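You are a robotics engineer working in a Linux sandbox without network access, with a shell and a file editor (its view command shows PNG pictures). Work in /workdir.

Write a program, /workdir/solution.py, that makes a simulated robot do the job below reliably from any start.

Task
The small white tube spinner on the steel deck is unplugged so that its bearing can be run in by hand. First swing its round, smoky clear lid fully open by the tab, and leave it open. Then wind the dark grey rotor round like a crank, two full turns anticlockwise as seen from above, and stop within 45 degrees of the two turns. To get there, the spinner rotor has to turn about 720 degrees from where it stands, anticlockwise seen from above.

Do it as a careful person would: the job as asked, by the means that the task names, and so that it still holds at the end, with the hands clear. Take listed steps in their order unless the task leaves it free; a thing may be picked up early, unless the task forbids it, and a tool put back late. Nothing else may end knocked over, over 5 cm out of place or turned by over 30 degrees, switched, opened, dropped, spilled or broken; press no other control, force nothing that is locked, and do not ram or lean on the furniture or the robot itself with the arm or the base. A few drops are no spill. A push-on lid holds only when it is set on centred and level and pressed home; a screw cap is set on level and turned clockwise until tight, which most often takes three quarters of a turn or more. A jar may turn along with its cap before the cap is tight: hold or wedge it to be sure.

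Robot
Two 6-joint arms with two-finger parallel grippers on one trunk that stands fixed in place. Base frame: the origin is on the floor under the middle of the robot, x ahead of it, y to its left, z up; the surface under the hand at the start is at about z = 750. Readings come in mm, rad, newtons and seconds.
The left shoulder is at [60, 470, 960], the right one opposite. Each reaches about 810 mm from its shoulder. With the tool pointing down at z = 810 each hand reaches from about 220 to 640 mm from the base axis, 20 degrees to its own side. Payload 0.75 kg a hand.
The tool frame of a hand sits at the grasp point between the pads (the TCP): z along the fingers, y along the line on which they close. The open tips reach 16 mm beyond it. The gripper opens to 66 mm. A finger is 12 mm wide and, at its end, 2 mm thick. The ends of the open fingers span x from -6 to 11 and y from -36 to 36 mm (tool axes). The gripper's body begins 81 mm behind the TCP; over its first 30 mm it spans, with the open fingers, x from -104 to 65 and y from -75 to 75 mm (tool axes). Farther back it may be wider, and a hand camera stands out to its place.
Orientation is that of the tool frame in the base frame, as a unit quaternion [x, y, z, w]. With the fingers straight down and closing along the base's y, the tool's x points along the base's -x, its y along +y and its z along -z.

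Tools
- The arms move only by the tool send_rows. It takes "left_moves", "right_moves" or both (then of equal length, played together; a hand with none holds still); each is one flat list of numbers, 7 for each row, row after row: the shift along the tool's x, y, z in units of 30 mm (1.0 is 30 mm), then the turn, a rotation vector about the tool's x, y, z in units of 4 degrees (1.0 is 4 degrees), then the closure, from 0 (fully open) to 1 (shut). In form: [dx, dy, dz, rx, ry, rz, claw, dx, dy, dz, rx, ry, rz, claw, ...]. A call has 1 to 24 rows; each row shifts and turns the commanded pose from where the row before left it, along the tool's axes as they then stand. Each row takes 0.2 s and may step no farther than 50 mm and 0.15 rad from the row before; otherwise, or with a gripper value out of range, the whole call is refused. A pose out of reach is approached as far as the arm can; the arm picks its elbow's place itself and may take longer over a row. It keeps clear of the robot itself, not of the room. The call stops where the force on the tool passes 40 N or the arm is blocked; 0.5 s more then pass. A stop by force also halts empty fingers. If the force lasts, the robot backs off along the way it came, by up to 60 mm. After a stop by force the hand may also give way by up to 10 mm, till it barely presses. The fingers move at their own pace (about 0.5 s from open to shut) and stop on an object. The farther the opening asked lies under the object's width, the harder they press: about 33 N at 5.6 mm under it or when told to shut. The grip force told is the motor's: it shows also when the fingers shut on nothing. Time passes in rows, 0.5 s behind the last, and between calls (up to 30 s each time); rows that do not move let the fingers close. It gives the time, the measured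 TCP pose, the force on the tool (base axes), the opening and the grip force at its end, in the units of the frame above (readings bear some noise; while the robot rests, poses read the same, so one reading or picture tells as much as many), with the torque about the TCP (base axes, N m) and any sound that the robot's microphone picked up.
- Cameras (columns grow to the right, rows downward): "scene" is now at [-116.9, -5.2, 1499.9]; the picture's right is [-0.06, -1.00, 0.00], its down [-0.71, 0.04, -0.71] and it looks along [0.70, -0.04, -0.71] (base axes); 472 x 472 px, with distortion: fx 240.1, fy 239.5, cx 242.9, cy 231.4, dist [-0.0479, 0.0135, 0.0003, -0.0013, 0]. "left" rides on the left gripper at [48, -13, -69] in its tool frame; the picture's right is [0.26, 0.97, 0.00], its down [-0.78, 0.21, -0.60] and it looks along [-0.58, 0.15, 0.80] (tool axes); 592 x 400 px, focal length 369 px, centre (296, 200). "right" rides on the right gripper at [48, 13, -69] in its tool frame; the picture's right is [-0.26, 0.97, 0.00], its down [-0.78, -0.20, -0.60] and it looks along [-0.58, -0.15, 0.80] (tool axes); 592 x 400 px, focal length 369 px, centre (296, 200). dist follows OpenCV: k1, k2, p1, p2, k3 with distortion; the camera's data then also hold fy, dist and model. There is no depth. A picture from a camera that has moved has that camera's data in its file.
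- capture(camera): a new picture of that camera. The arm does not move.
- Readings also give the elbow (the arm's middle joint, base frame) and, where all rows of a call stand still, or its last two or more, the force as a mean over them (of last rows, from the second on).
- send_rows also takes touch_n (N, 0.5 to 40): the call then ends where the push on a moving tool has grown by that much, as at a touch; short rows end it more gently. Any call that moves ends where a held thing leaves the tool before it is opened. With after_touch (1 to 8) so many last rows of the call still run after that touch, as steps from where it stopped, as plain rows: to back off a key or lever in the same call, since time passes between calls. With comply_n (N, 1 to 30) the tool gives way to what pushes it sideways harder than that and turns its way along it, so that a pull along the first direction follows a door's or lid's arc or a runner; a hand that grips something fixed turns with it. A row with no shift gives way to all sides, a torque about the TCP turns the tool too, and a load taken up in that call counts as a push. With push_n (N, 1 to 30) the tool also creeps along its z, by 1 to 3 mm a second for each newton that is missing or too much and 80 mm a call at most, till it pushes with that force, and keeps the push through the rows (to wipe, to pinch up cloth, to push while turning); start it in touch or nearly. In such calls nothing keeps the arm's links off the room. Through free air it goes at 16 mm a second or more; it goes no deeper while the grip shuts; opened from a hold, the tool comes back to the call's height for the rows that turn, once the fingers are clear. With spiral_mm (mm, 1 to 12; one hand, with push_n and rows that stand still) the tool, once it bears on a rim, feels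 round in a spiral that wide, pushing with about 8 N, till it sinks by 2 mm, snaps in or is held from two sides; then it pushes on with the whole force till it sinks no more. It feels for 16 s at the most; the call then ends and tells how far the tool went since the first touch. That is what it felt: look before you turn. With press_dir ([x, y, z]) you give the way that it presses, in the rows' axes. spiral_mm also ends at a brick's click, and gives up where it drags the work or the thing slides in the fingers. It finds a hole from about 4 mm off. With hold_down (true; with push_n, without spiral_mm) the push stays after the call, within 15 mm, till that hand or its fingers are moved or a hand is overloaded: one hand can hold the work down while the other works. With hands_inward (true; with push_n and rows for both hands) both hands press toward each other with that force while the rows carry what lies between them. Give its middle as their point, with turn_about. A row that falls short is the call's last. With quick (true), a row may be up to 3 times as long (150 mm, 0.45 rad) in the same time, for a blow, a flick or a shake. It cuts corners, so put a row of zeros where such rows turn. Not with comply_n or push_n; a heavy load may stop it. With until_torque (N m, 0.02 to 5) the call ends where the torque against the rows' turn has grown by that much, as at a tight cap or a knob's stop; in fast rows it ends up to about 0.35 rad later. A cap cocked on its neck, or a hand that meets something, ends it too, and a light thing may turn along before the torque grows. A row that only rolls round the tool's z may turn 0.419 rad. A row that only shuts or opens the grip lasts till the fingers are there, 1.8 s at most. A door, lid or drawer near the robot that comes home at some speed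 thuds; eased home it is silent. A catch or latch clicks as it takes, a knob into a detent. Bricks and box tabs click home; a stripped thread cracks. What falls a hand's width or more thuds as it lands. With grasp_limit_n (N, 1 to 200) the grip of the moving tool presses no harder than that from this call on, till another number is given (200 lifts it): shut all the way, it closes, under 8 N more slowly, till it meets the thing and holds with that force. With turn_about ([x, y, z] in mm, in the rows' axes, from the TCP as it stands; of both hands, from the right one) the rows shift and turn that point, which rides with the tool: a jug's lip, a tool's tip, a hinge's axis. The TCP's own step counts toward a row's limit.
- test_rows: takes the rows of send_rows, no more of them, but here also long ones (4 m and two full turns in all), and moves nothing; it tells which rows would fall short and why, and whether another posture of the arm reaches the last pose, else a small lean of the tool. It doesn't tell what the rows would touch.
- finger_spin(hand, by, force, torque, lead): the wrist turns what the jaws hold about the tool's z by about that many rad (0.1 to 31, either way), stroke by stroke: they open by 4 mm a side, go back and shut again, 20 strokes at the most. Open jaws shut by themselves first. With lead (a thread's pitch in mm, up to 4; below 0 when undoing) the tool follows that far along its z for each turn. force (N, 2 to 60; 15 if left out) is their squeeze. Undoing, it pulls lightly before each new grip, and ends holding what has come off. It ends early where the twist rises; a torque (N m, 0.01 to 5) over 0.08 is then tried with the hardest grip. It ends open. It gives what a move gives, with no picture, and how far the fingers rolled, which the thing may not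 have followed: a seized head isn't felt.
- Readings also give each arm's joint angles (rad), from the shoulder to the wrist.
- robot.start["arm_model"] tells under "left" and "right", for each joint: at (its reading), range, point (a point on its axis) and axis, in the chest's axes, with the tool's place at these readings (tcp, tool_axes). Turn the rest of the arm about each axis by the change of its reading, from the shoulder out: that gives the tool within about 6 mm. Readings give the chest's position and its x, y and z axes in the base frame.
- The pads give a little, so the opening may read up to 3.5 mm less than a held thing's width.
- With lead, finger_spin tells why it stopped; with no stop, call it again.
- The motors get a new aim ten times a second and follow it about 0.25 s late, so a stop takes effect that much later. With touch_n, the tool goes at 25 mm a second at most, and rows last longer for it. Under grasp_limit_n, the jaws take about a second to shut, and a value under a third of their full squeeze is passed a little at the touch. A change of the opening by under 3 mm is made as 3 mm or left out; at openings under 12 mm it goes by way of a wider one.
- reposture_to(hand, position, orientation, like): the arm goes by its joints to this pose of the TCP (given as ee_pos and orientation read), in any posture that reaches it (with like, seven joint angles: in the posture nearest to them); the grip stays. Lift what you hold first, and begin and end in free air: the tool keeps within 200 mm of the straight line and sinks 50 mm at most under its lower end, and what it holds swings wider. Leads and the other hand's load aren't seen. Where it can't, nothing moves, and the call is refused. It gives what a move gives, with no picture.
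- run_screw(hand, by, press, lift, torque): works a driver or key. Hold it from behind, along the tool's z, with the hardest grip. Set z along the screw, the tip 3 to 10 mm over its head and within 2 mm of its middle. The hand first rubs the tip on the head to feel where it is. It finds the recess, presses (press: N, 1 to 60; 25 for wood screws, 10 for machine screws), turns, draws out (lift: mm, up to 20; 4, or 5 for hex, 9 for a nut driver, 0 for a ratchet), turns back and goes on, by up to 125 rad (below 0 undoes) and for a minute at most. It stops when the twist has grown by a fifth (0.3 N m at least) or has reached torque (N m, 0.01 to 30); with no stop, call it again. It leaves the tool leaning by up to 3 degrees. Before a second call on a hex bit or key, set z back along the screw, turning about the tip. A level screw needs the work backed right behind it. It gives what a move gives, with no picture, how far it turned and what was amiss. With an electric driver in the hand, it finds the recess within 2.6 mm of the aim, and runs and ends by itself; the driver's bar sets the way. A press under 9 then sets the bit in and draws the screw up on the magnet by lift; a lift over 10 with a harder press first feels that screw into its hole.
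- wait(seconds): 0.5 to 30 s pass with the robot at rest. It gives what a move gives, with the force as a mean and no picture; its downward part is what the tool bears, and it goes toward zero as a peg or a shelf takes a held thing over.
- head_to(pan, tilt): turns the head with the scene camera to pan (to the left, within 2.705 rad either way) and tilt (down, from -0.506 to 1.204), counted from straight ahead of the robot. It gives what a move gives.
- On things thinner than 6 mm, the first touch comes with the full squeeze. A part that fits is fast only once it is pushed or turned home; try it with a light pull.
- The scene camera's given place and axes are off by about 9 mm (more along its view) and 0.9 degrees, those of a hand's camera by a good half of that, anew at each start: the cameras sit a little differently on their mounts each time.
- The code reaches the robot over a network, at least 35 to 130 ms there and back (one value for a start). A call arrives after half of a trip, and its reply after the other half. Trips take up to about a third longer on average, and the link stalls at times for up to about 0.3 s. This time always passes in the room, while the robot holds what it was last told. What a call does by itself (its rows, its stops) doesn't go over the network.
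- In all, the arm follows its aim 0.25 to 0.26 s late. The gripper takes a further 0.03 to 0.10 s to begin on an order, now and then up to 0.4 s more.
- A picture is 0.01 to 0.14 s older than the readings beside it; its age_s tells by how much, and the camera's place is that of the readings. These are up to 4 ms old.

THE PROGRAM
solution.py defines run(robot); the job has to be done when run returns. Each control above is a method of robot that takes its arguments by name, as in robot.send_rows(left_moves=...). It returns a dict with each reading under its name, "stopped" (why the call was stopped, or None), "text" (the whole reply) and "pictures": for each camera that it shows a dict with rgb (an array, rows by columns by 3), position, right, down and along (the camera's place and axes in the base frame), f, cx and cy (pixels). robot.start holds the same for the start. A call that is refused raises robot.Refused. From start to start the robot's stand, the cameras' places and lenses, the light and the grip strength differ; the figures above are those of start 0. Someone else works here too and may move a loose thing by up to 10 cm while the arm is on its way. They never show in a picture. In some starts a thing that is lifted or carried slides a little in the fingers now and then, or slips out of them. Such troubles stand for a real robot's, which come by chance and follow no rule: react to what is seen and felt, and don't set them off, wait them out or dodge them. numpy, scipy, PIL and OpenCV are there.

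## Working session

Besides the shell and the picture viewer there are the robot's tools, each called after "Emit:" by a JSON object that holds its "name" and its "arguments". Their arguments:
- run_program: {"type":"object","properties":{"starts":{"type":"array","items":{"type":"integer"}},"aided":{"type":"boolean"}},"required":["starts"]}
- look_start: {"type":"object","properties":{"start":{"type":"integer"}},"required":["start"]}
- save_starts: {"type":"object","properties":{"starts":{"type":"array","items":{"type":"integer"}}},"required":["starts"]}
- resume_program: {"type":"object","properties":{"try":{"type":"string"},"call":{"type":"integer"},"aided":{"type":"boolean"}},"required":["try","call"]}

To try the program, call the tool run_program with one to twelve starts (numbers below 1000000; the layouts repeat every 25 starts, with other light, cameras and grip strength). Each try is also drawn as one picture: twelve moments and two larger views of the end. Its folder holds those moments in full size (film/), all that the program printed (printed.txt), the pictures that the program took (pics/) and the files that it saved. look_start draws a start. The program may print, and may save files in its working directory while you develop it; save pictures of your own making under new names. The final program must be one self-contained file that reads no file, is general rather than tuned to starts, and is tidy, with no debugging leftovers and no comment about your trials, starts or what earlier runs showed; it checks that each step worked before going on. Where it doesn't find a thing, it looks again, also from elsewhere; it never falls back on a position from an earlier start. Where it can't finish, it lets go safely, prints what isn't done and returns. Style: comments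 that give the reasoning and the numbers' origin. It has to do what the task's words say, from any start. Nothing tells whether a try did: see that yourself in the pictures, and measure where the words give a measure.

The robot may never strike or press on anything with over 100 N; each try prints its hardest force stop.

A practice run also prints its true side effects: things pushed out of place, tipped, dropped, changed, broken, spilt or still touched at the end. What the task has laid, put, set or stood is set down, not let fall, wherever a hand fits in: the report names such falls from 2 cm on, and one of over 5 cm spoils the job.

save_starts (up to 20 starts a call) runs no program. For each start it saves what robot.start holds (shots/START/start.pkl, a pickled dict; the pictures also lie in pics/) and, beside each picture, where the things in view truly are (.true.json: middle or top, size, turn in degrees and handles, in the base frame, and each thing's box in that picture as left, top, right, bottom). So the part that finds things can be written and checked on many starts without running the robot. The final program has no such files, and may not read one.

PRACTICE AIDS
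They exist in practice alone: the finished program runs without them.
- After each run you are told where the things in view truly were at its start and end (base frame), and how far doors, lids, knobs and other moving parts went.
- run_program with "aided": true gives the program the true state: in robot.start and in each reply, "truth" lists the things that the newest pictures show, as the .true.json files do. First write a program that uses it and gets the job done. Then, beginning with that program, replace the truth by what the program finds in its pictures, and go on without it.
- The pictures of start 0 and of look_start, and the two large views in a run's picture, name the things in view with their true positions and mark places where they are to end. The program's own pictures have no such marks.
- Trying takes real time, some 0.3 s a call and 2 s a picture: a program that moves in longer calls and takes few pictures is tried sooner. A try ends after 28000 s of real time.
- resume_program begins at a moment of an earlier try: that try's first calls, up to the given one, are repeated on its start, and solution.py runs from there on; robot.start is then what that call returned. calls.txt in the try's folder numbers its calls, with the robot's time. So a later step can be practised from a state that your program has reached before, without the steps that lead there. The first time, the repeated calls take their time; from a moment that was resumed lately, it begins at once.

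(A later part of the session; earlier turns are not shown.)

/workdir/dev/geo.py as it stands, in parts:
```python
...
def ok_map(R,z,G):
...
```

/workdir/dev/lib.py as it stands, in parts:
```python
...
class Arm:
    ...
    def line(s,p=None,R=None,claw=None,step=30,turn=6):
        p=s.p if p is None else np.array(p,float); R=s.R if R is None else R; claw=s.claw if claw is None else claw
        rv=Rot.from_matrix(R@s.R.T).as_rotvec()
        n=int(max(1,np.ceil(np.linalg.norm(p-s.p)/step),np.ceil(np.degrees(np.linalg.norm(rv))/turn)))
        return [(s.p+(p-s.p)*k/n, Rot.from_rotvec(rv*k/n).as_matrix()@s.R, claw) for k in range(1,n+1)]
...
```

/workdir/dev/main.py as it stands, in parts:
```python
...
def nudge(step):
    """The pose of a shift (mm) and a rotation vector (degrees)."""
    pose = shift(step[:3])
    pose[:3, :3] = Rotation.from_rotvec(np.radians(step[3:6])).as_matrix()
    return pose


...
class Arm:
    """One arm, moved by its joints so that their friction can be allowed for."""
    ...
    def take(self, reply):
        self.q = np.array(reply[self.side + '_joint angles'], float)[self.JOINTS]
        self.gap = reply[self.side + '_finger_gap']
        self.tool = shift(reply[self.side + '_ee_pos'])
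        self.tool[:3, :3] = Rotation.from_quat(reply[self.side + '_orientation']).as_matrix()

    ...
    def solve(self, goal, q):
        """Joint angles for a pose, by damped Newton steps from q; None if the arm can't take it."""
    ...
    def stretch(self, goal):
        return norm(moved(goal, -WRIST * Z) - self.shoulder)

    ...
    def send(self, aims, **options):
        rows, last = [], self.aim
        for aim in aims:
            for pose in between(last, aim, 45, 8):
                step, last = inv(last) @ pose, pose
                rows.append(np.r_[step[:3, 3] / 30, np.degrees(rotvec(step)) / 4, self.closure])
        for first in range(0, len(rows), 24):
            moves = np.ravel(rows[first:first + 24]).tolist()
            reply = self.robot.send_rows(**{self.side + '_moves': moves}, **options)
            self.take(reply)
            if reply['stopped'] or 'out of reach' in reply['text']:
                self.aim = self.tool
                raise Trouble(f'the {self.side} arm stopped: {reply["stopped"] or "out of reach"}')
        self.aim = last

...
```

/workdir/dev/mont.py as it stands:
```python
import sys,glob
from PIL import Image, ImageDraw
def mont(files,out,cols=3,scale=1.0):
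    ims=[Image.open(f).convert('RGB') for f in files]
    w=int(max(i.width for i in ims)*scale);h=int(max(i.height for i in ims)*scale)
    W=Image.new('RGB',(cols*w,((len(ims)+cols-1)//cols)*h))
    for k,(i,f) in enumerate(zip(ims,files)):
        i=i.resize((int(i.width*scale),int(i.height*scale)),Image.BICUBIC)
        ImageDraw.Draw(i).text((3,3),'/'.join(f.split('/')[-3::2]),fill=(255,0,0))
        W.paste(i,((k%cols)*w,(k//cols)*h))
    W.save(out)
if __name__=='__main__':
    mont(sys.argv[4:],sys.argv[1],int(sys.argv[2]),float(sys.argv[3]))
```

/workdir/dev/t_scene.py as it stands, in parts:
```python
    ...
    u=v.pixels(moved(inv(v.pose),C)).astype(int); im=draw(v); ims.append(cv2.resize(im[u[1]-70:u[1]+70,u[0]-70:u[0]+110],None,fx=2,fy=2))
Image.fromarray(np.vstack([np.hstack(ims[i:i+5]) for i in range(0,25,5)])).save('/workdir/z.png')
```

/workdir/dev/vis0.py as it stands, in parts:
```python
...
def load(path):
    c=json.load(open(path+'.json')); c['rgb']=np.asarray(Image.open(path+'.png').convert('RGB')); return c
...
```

```bash
cd /workdir/dev && cat > an1.py <<'E'
import pickle,sys
from main import *
np.set_printoptions(precision=1,suppress=True,linewidth=200)
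im=np.full((1000,1500,3),255,'uint8')
def P(j,x,y): return int(j%3*500+250+x*3.8), int(j//3*500+250-y*(5 if j==1 else 10))
for j in range(6):
    for y in range(-40,41,10):
        if abs(y)*(5 if j==1 else 10)<240: cv2.line(im,P(j,-60,y),P(j,60,y),(200,200,200) if y else (0,0,0)); cv2.putText(im,str(y),P(j,-65,y),0,.4,(0,0,0))
    for x in range(-60,61,20): cv2.line(im,(P(j,x,0)[0],j//3*500+10),(P(j,x,0)[0],j//3*500+490),(200,200,200) if x else (0,0,0))
for run,col in (('006_start0',(0,0,255)),('006_start1',(255,0,0))):
    st,C,F=pickle.load(open(f'/workdir/runs/{run}/log.pkl','rb'))
    class R: start=st
    arms={s:Arm(R,s) for s in('left','right')}
    mx=0
    for i,(n,kw,r) in enumerate(C):
        if n!='send_rows': continue
        s='left' if 'left_moves' in kw else 'right'; a=arms[s]; q0=a.q.copy()
        for row in np.reshape(kw[s+'_moves'],(-1,7)): a.aim=a.aim@nudge(np.r_[row[:3]*30,row[3:6]*4])
        a.take(r); c=a.solve(a.aim,a.q)
        mx=max(mx,a.stretch(a.aim))
        if c is None or (run=='006_start0' and i>99) or 3<a.gap<20: continue
        for j in range(6): cv2.circle(im,P(j,np.clip(1000*(a.q-q0)[j],-60,60),1000*(c-a.q)[j]),3,col,-1 if s=='left' else 1)
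    print('max stretch',mx)
cv2.imwrite('/workdir/z.png',im)
E
python3 an1.py
```

```text
max stretch 577.696308909187
max stretch 586.9117775000805
```

View /workdir/z.png

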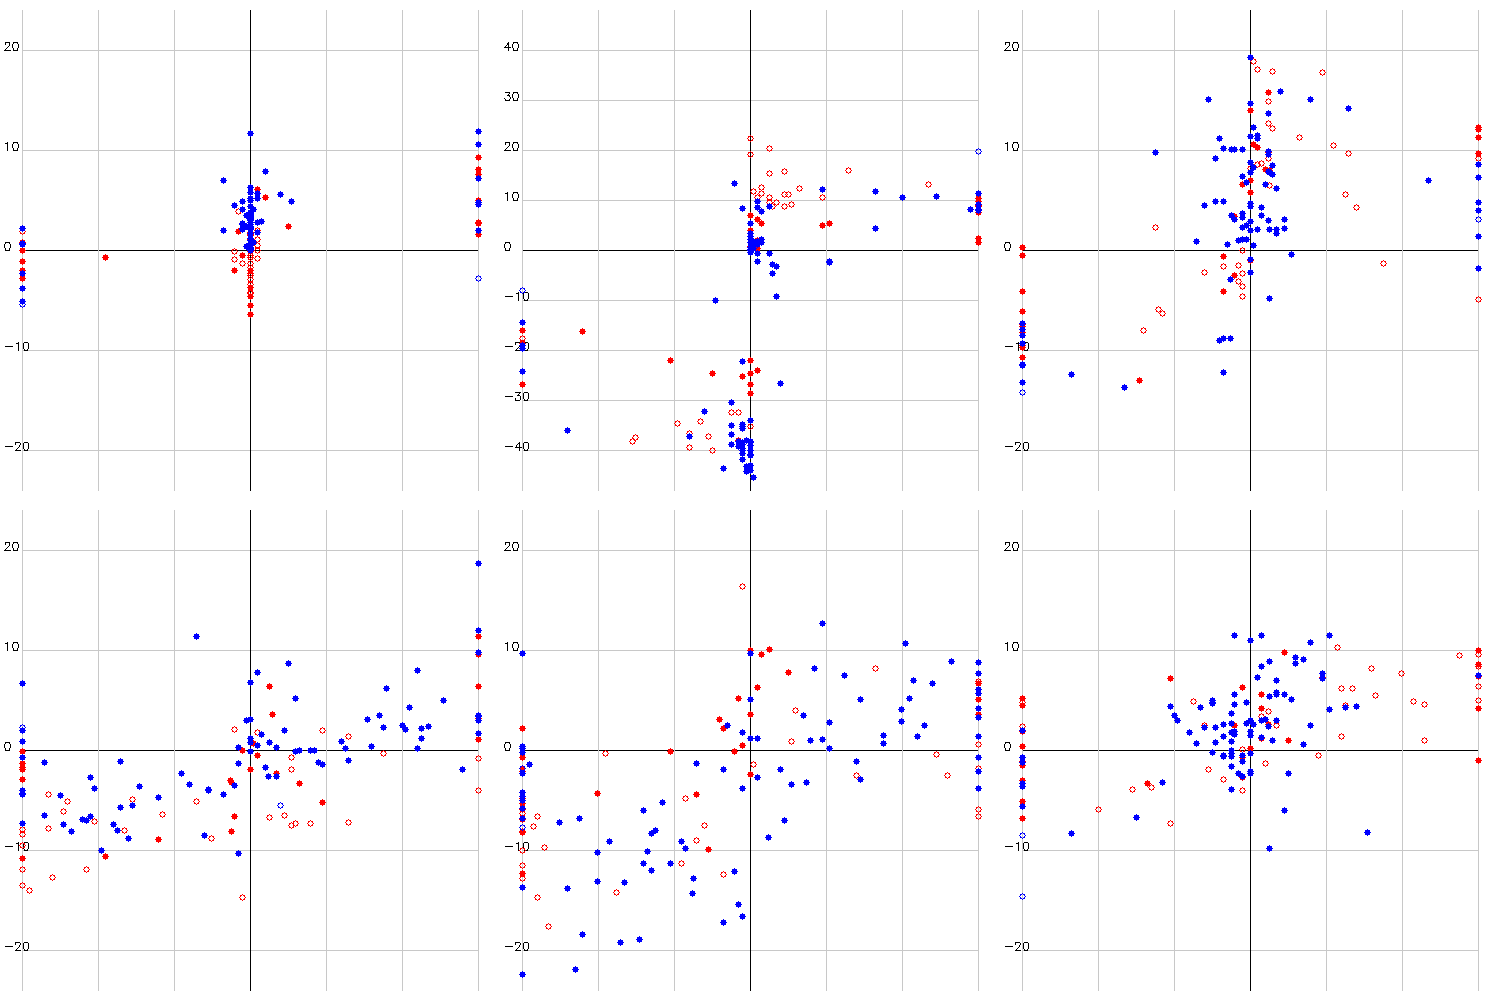

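```bash
cd /workdir/dev && cat > geo3.py <<'E'
from geo import *
from scipy.ndimage import distance_transform_edt as edt
import sys
def pointing(z,x):
    z=z/np.linalg.norm(z); y=np.cross(z,x); y/=np.linalg.norm(y); return np.c_[np.cross(y,z),y,z]
g=np.arange(-16,16.1,1.5); D=np.stack(np.meshgrid(g,g,indexing='ij'),-1).reshape(-1,2); Z=np.arange(13.5,44,1.5)
for off,xd in ((0,(0,1,0)),(25,(0,1,0)),(25,(-1,0,0)),(50,(-1,0,0)),(50,(0,1,0)),(75,(-1,0,0)),(75,(-.7,.7,0)),(100,(-1,0,0)),(125,(-1,0,0))):
    W=np.array([-off,0,0.]); maps=[]; TH=np.arange(0,360,30)
    for th in TH:
        u=np.array([np.cos(np.radians(th)),np.sin(np.radians(th)),0]); tip=38*u+[2,0,0]
        al=tip-W; al[2]=-np.sqrt(216**2-al@al); R=pointing(al,np.array(xd,float))
        gg=np.arange(-24,24.1,1.5); G=np.stack(np.meshgrid(gg,gg,indexing='ij'),-1).reshape(-1,2)+tip[:2]
        ok=np.array([ok_map(R,z,G)[0] for z in Z]).reshape(len(Z),len(gg),len(gg)); ok[0]=0; ok[-1]=0
        maps.append((edt(ok)*1.5-.75,tip,u))
    from scipy.ndimage import map_coordinates as mc
    res=[]
    for a in range(0,13,2):
      for rho in range(30,44):
        for z in range(24,36):
            m=np.array([mc(E,[[(z-13.5)/1.5],*[[(v+24)/1.5] for v in (rho*u+[a,0,0]-tip)[:2]]],order=1)[0] for E,tip,u in maps])
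            res.append((m.min()+.1*m.mean(),a,rho,z,m))
    res.sort(key=lambda r:-r[0])
    for r in res[:2]+[r for r in res if r[1:4]==(4,36,30)]: print(off,xd,r[1:4],r[4].round(1),r[4].min().round(1),flush=True)
E
python3 geo3.py
```

```text
0 (0, 1, 0) (0, 38, 30) [9.1 8.5 8.4 9.8 8.5 9.2 8.9 9.5 9.8 9.8 9.8 9.5] 8.4
0 (0, 1, 0) (0, 38, 31) [8.3 8.3 8.3 8.8 8.3 8.6 8.3 8.7 8.8 8.8 8.8 8.7] 8.3
0 (0, 1, 0) (4, 36, 30) [7.3 9.2 8.3 9.8 6.8 5.7 9.8 6.4 9.6 9.8 9.7 9.4] 5.7
25 (0, 1, 0) (2, 37, 31) [7.9 7.8 8.1 8.8 8.1 8.5 8.8 8.7 8.7 8.8 8.5 8. ] 7.8
25 (0, 1, 0) (2, 38, 30) [7.7 7.7 8.1 9.8 8.  9.4 9.8 9.8 9.8 9.8 9.4 8.2] 7.7
25 (0, 1, 0) (4, 36, 30) [7.7 8.  7.6 9.8 7.4 7.3 9.8 8.  8.8 9.8 9.  8.1] 7.3
25 (-1, 0, 0) (0, 38, 30) [9.8 8.3 8.9 8.8 8.7 9.8 9.6 9.8 8.7 8.8 8.9 8.3] 8.3
25 (-1, 0, 0) (0, 38, 31) [8.8 9.1 8.5 8.3 8.4 8.8 8.7 8.8 8.4 8.3 8.5 9.1] 8.3
25 (-1, 0, 0) (4, 36, 30) [9.8 9.2 8.7 9.8 7.4 6.4 9.8 6.4 7.4 9.8 8.7 9.2] 6.4
50 (-1, 0, 0) (2, 38, 31) [9.3 8.4 9.4 8.4 8.2 8.8 8.8 8.8 8.2 8.4 9.4 8.4] 8.2
50 (-1, 0, 0) (4, 38, 31) [8.3 8.7 9.2 8.8 8.1 8.7 8.8 8.7 8.1 8.8 9.2 8.7] 8.1
50 (-1, 0, 0) (4, 36, 30) [ 8.4  7.3  8.  10.6  6.6  8.3  9.8  8.3  6.6 10.6  8.   7.3] 6.6
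50 (0, 1, 0) (2, 39, 31) [7.3 6.7 7.8 8.4 8.4 8.8 7.5 8.7 8.8 8.7 8.6 6.9] 6.7
50 (0, 1, 0) (4, 38, 31) [6.7 7.  7.8 8.5 8.  8.7 8.8 8.8 8.7 8.8 8.5 7.1] 6.7
50 (0, 1, 0) (4, 36, 30) [8.  5.5 6.  8.9 6.6 8.5 9.8 9.3 8.4 9.8 7.6 5.2] 5.2
75 (-1, 0, 0) (4, 38, 32) [7.4 7.4 8.6 8.5 8.6 7.7 7.7 7.7 8.6 8.5 8.6 7.4] 7.4
75 (-1, 0, 0) (6, 36, 32) [7.4 7.3 8.  9.1 7.7 7.7 7.7 7.7 7.7 9.1 8.  7.3] 7.3
75 (-1, 0, 0) (4, 36, 30) [6.1 4.9 6.7 7.4 6.6 9.3 9.8 9.3 6.6 7.4 6.7 4.9] 4.9
75 (-0.7, 0.7, 0) (4, 38, 33) [7.9 7.1 6.1 6.8 6.8 6.8 6.8 6.8 8.2 8.2 7.6 8.2] 6.1
75 (-0.7, 0.7, 0) (6, 36, 33) [7.9 7.4 6.1 6.5 6.8 6.8 6.8 6.8 8.2 8.1 7.4 8.2] 6.1
75 (-0.7, 0.7, 0) (4, 36, 30) [ 4.7  7.2  2.8  4.4  9.8  9.8  8.1  9.8 11.2  6.4  4.1  6.8] 2.8
100 (-1, 0, 0) (6, 38, 33) [5.8 6.  8.1 6.4 8.2 8.2 6.8 8.2 8.2 6.4 8.1 6. ] 5.8
100 (-1, 0, 0) (4, 40, 33) [5.8 6.2 8.  6.5 7.4 7.2 6.8 7.2 7.4 6.5 8.  6.2] 5.8
100 (-1, 0, 0) (4, 36, 30) [ 5.4  2.3  4.6  2.6  6.  11.   9.8 11.   6.   2.6  4.6  2.3] 2.3
125 (-1, 0, 0) (6, 39, 35) [4.5 4.6 6.  4.5 6.2 6.2 6.2 6.2 6.2 4.5 6.  4.6] 4.5
125 (-1, 0, 0) (4, 41, 35) [4.5 4.7 5.9 4.7 5.1 5.3 5.1 5.3 5.1 4.7 5.9 4.7] 4.5
125 (-1, 0, 0) (4, 36, 30) [ 4.4 -0.8  0.8 -0.8  4.3 11.1 11.2 11.1  4.3 -0.8  0.8 -0.8] -0.8
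```

```bash
cd /workdir && ls runs/006_start0/fit_* | head -60 | tr '\n' ' '; python3 dev/mont.py z.png 3 1.1 runs/006_start0/fit_008* runs/006_start0/fit_010* runs/006_start0/fit_012* runs/006_start0/fit_030* runs/006_start0/fit_032* runs/006_start0/fit_042* runs/006_start0/fit_047* runs/006_start0/fit_049* runs/006_start0/fit_082*
```

```text
runs/006_start0/fit_000_00.jpg runs/006_start0/fit_000_01.jpg runs/006_start0/fit_004_02.jpg runs/006_start0/fit_008_07.jpg runs/006_start0/fit_010_08.jpg runs/006_start0/fit_012_09.jpg runs/006_start0/fit_030_10.jpg runs/006_start0/fit_032_11.jpg runs/006_start0/fit_042_12.jpg runs/006_start0/fit_047_13.jpg runs/006_start0/fit_049_14.jpg runs/006_start0/fit_051_15.jpg runs/006_start0/fit_053_16.jpg runs/006_start0/fit_055_17.jpg runs/006_start0/fit_057_18.jpg runs/006_start0/fit_059_19.jpg runs/006_start0/fit_061_20.jpg runs/006_start0/fit_063_21.jpg runs/006_start0/fit_065_22.jpg runs/006_start0/fit_067_23.jpg runs/006_start0/fit_069_24.jpg runs/006_start0/fit_071_25.jpg runs/006_start0/fit_082_26.jpg runs/006_start0/fit_085_27.jpg runs/006_start0/fit_088_28.jpg runs/006_start0/fit_091_29.jpg runs/006_start0/fit_094_30.jpg runs/006_start0/fit_097_31.jpg runs/006_start0/fit_100_32.jpg runs/006_start0/fit_103_33.jpg runs/006_start0/fit_106_34.jpg runs/006_start0/fit_109_35.jpg 
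```

View /workdir/z.png

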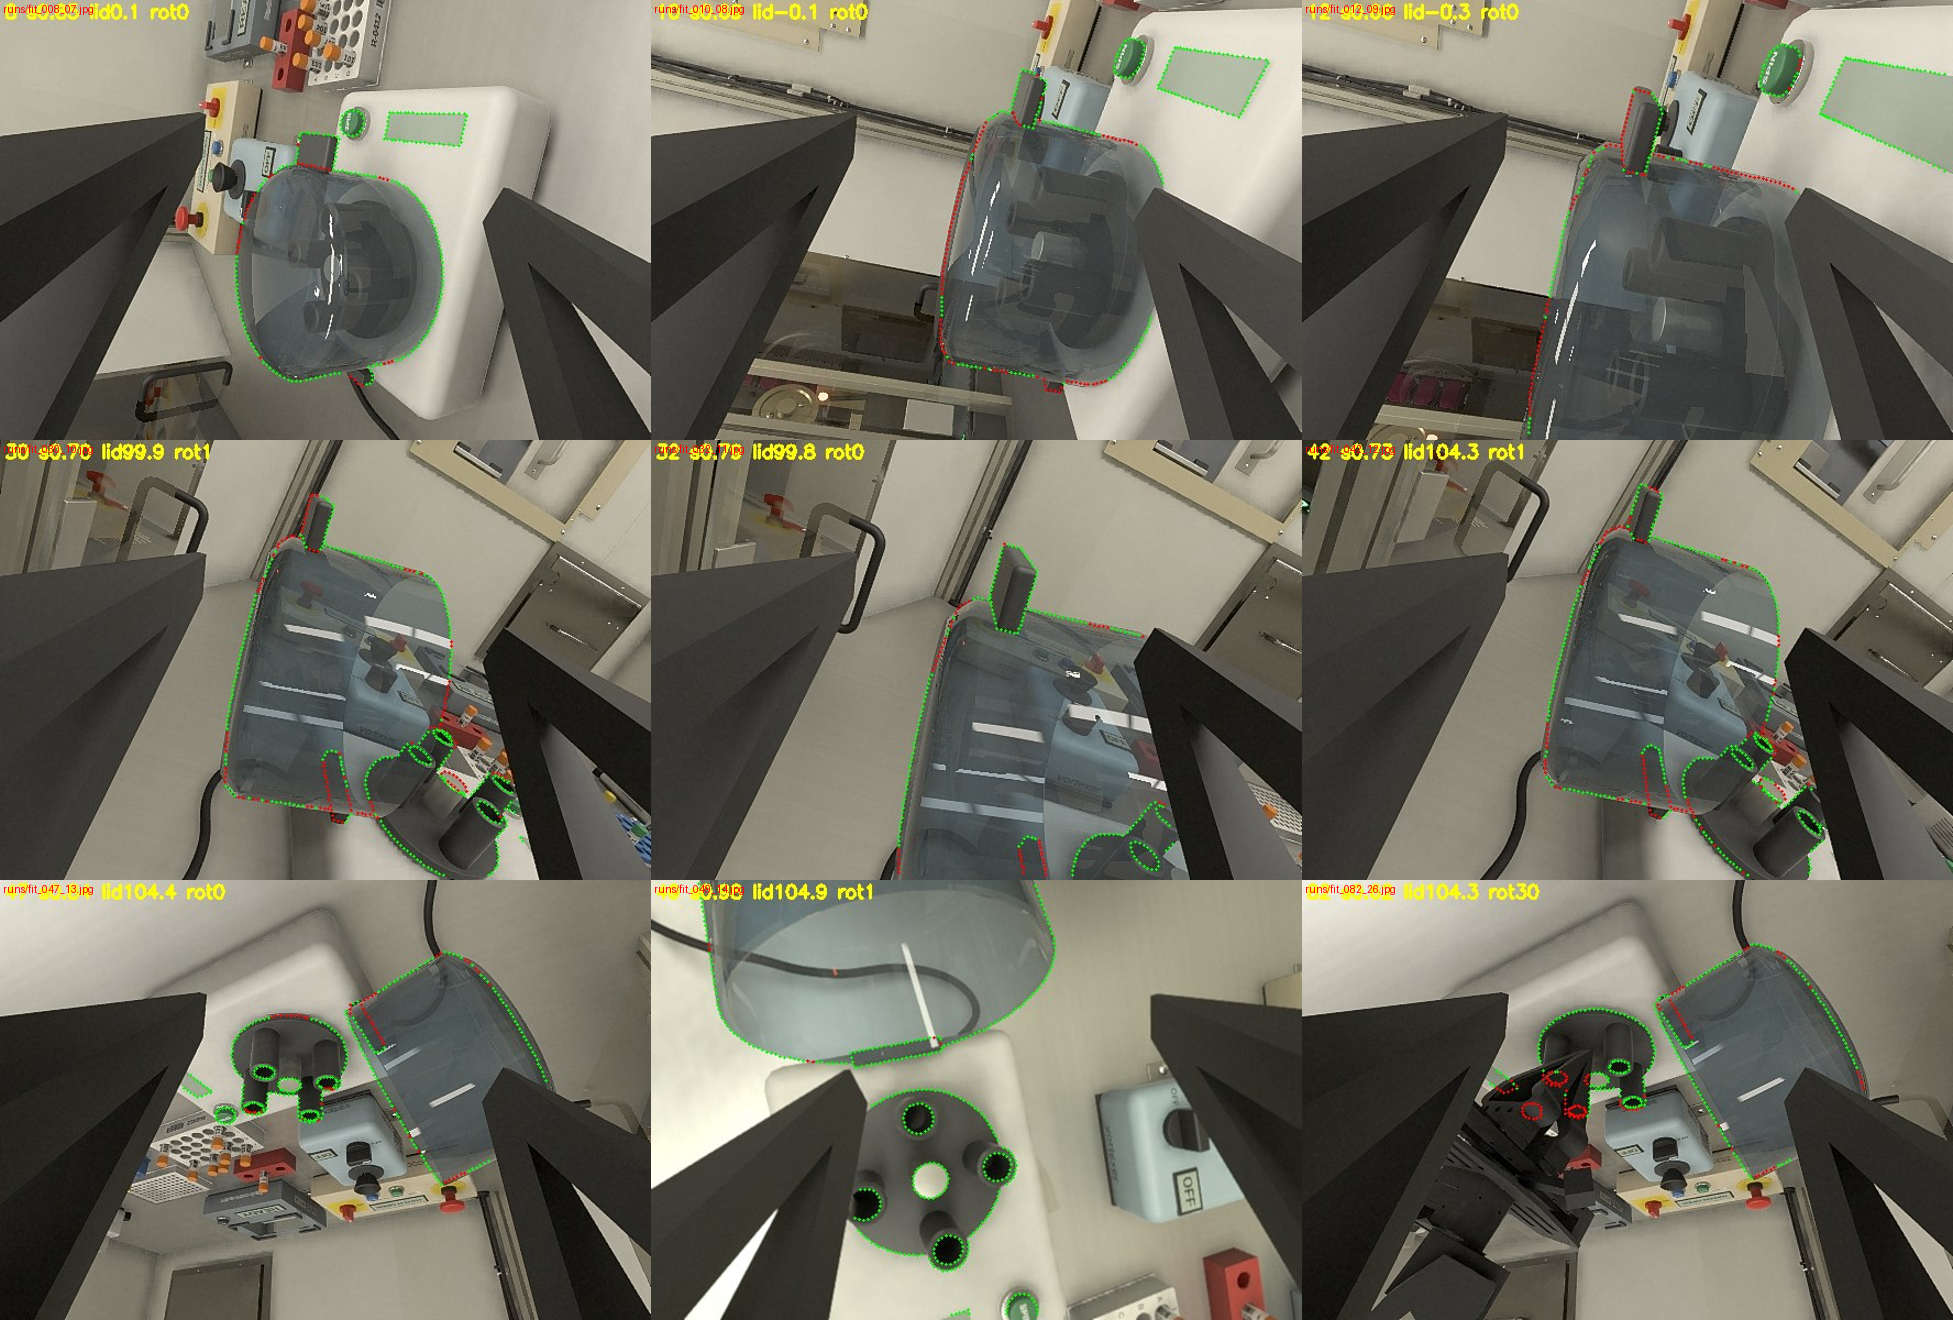

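```bash
cd /workdir && grep -rh -i "reach\|short\|itself" runs/*/printed.txt runs/*/calls.txt 2>/dev/null | cut -c1-250 | sort | uniq -c | sort -rn | head -20; python3 - <<'E'
import pickle,glob,re
seen=set()
for f in glob.glob('/workdir/runs/*/*.pkl'):
    d=pickle.load(open(f,'rb'))
    def walk(x):
        if isinstance(x,dict):
            if 'text' in x and isinstance(x['text'],str):
                for l in x['text'].split('\n'):
                    if not re.match(r'(t|left_|right_|chest|head pan)',l):
                        k=re.sub(r'[-\d.]+','#',l)[:200]
                        if k not in seen: seen.add(k); print(l[:300])
            else:
                for v in x.values(): walk(v)
        elif isinstance(x,(list,tuple)):
            for v in x: walk(v)
    walk(d)
E
```

```text
      1 right hand out of reach, approached as far as the arm can: row 4 (row 4: the arm is stretched; short by 26.0 mm and 0.0 rad)
      1     raise Trouble(f'the {self.side} arm stopped: {reply["stopped"] or "out of reach"}')
right joints allow a turn about the tool's z of: [3.142, -2.967]
left joints allow a turn about the tool's z of: [3.665, -2.269]
stops so far: 1
stopped in row 1 (right hand): the arm was blocked (hand on something outside); the commanded pose is now the measured one
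```

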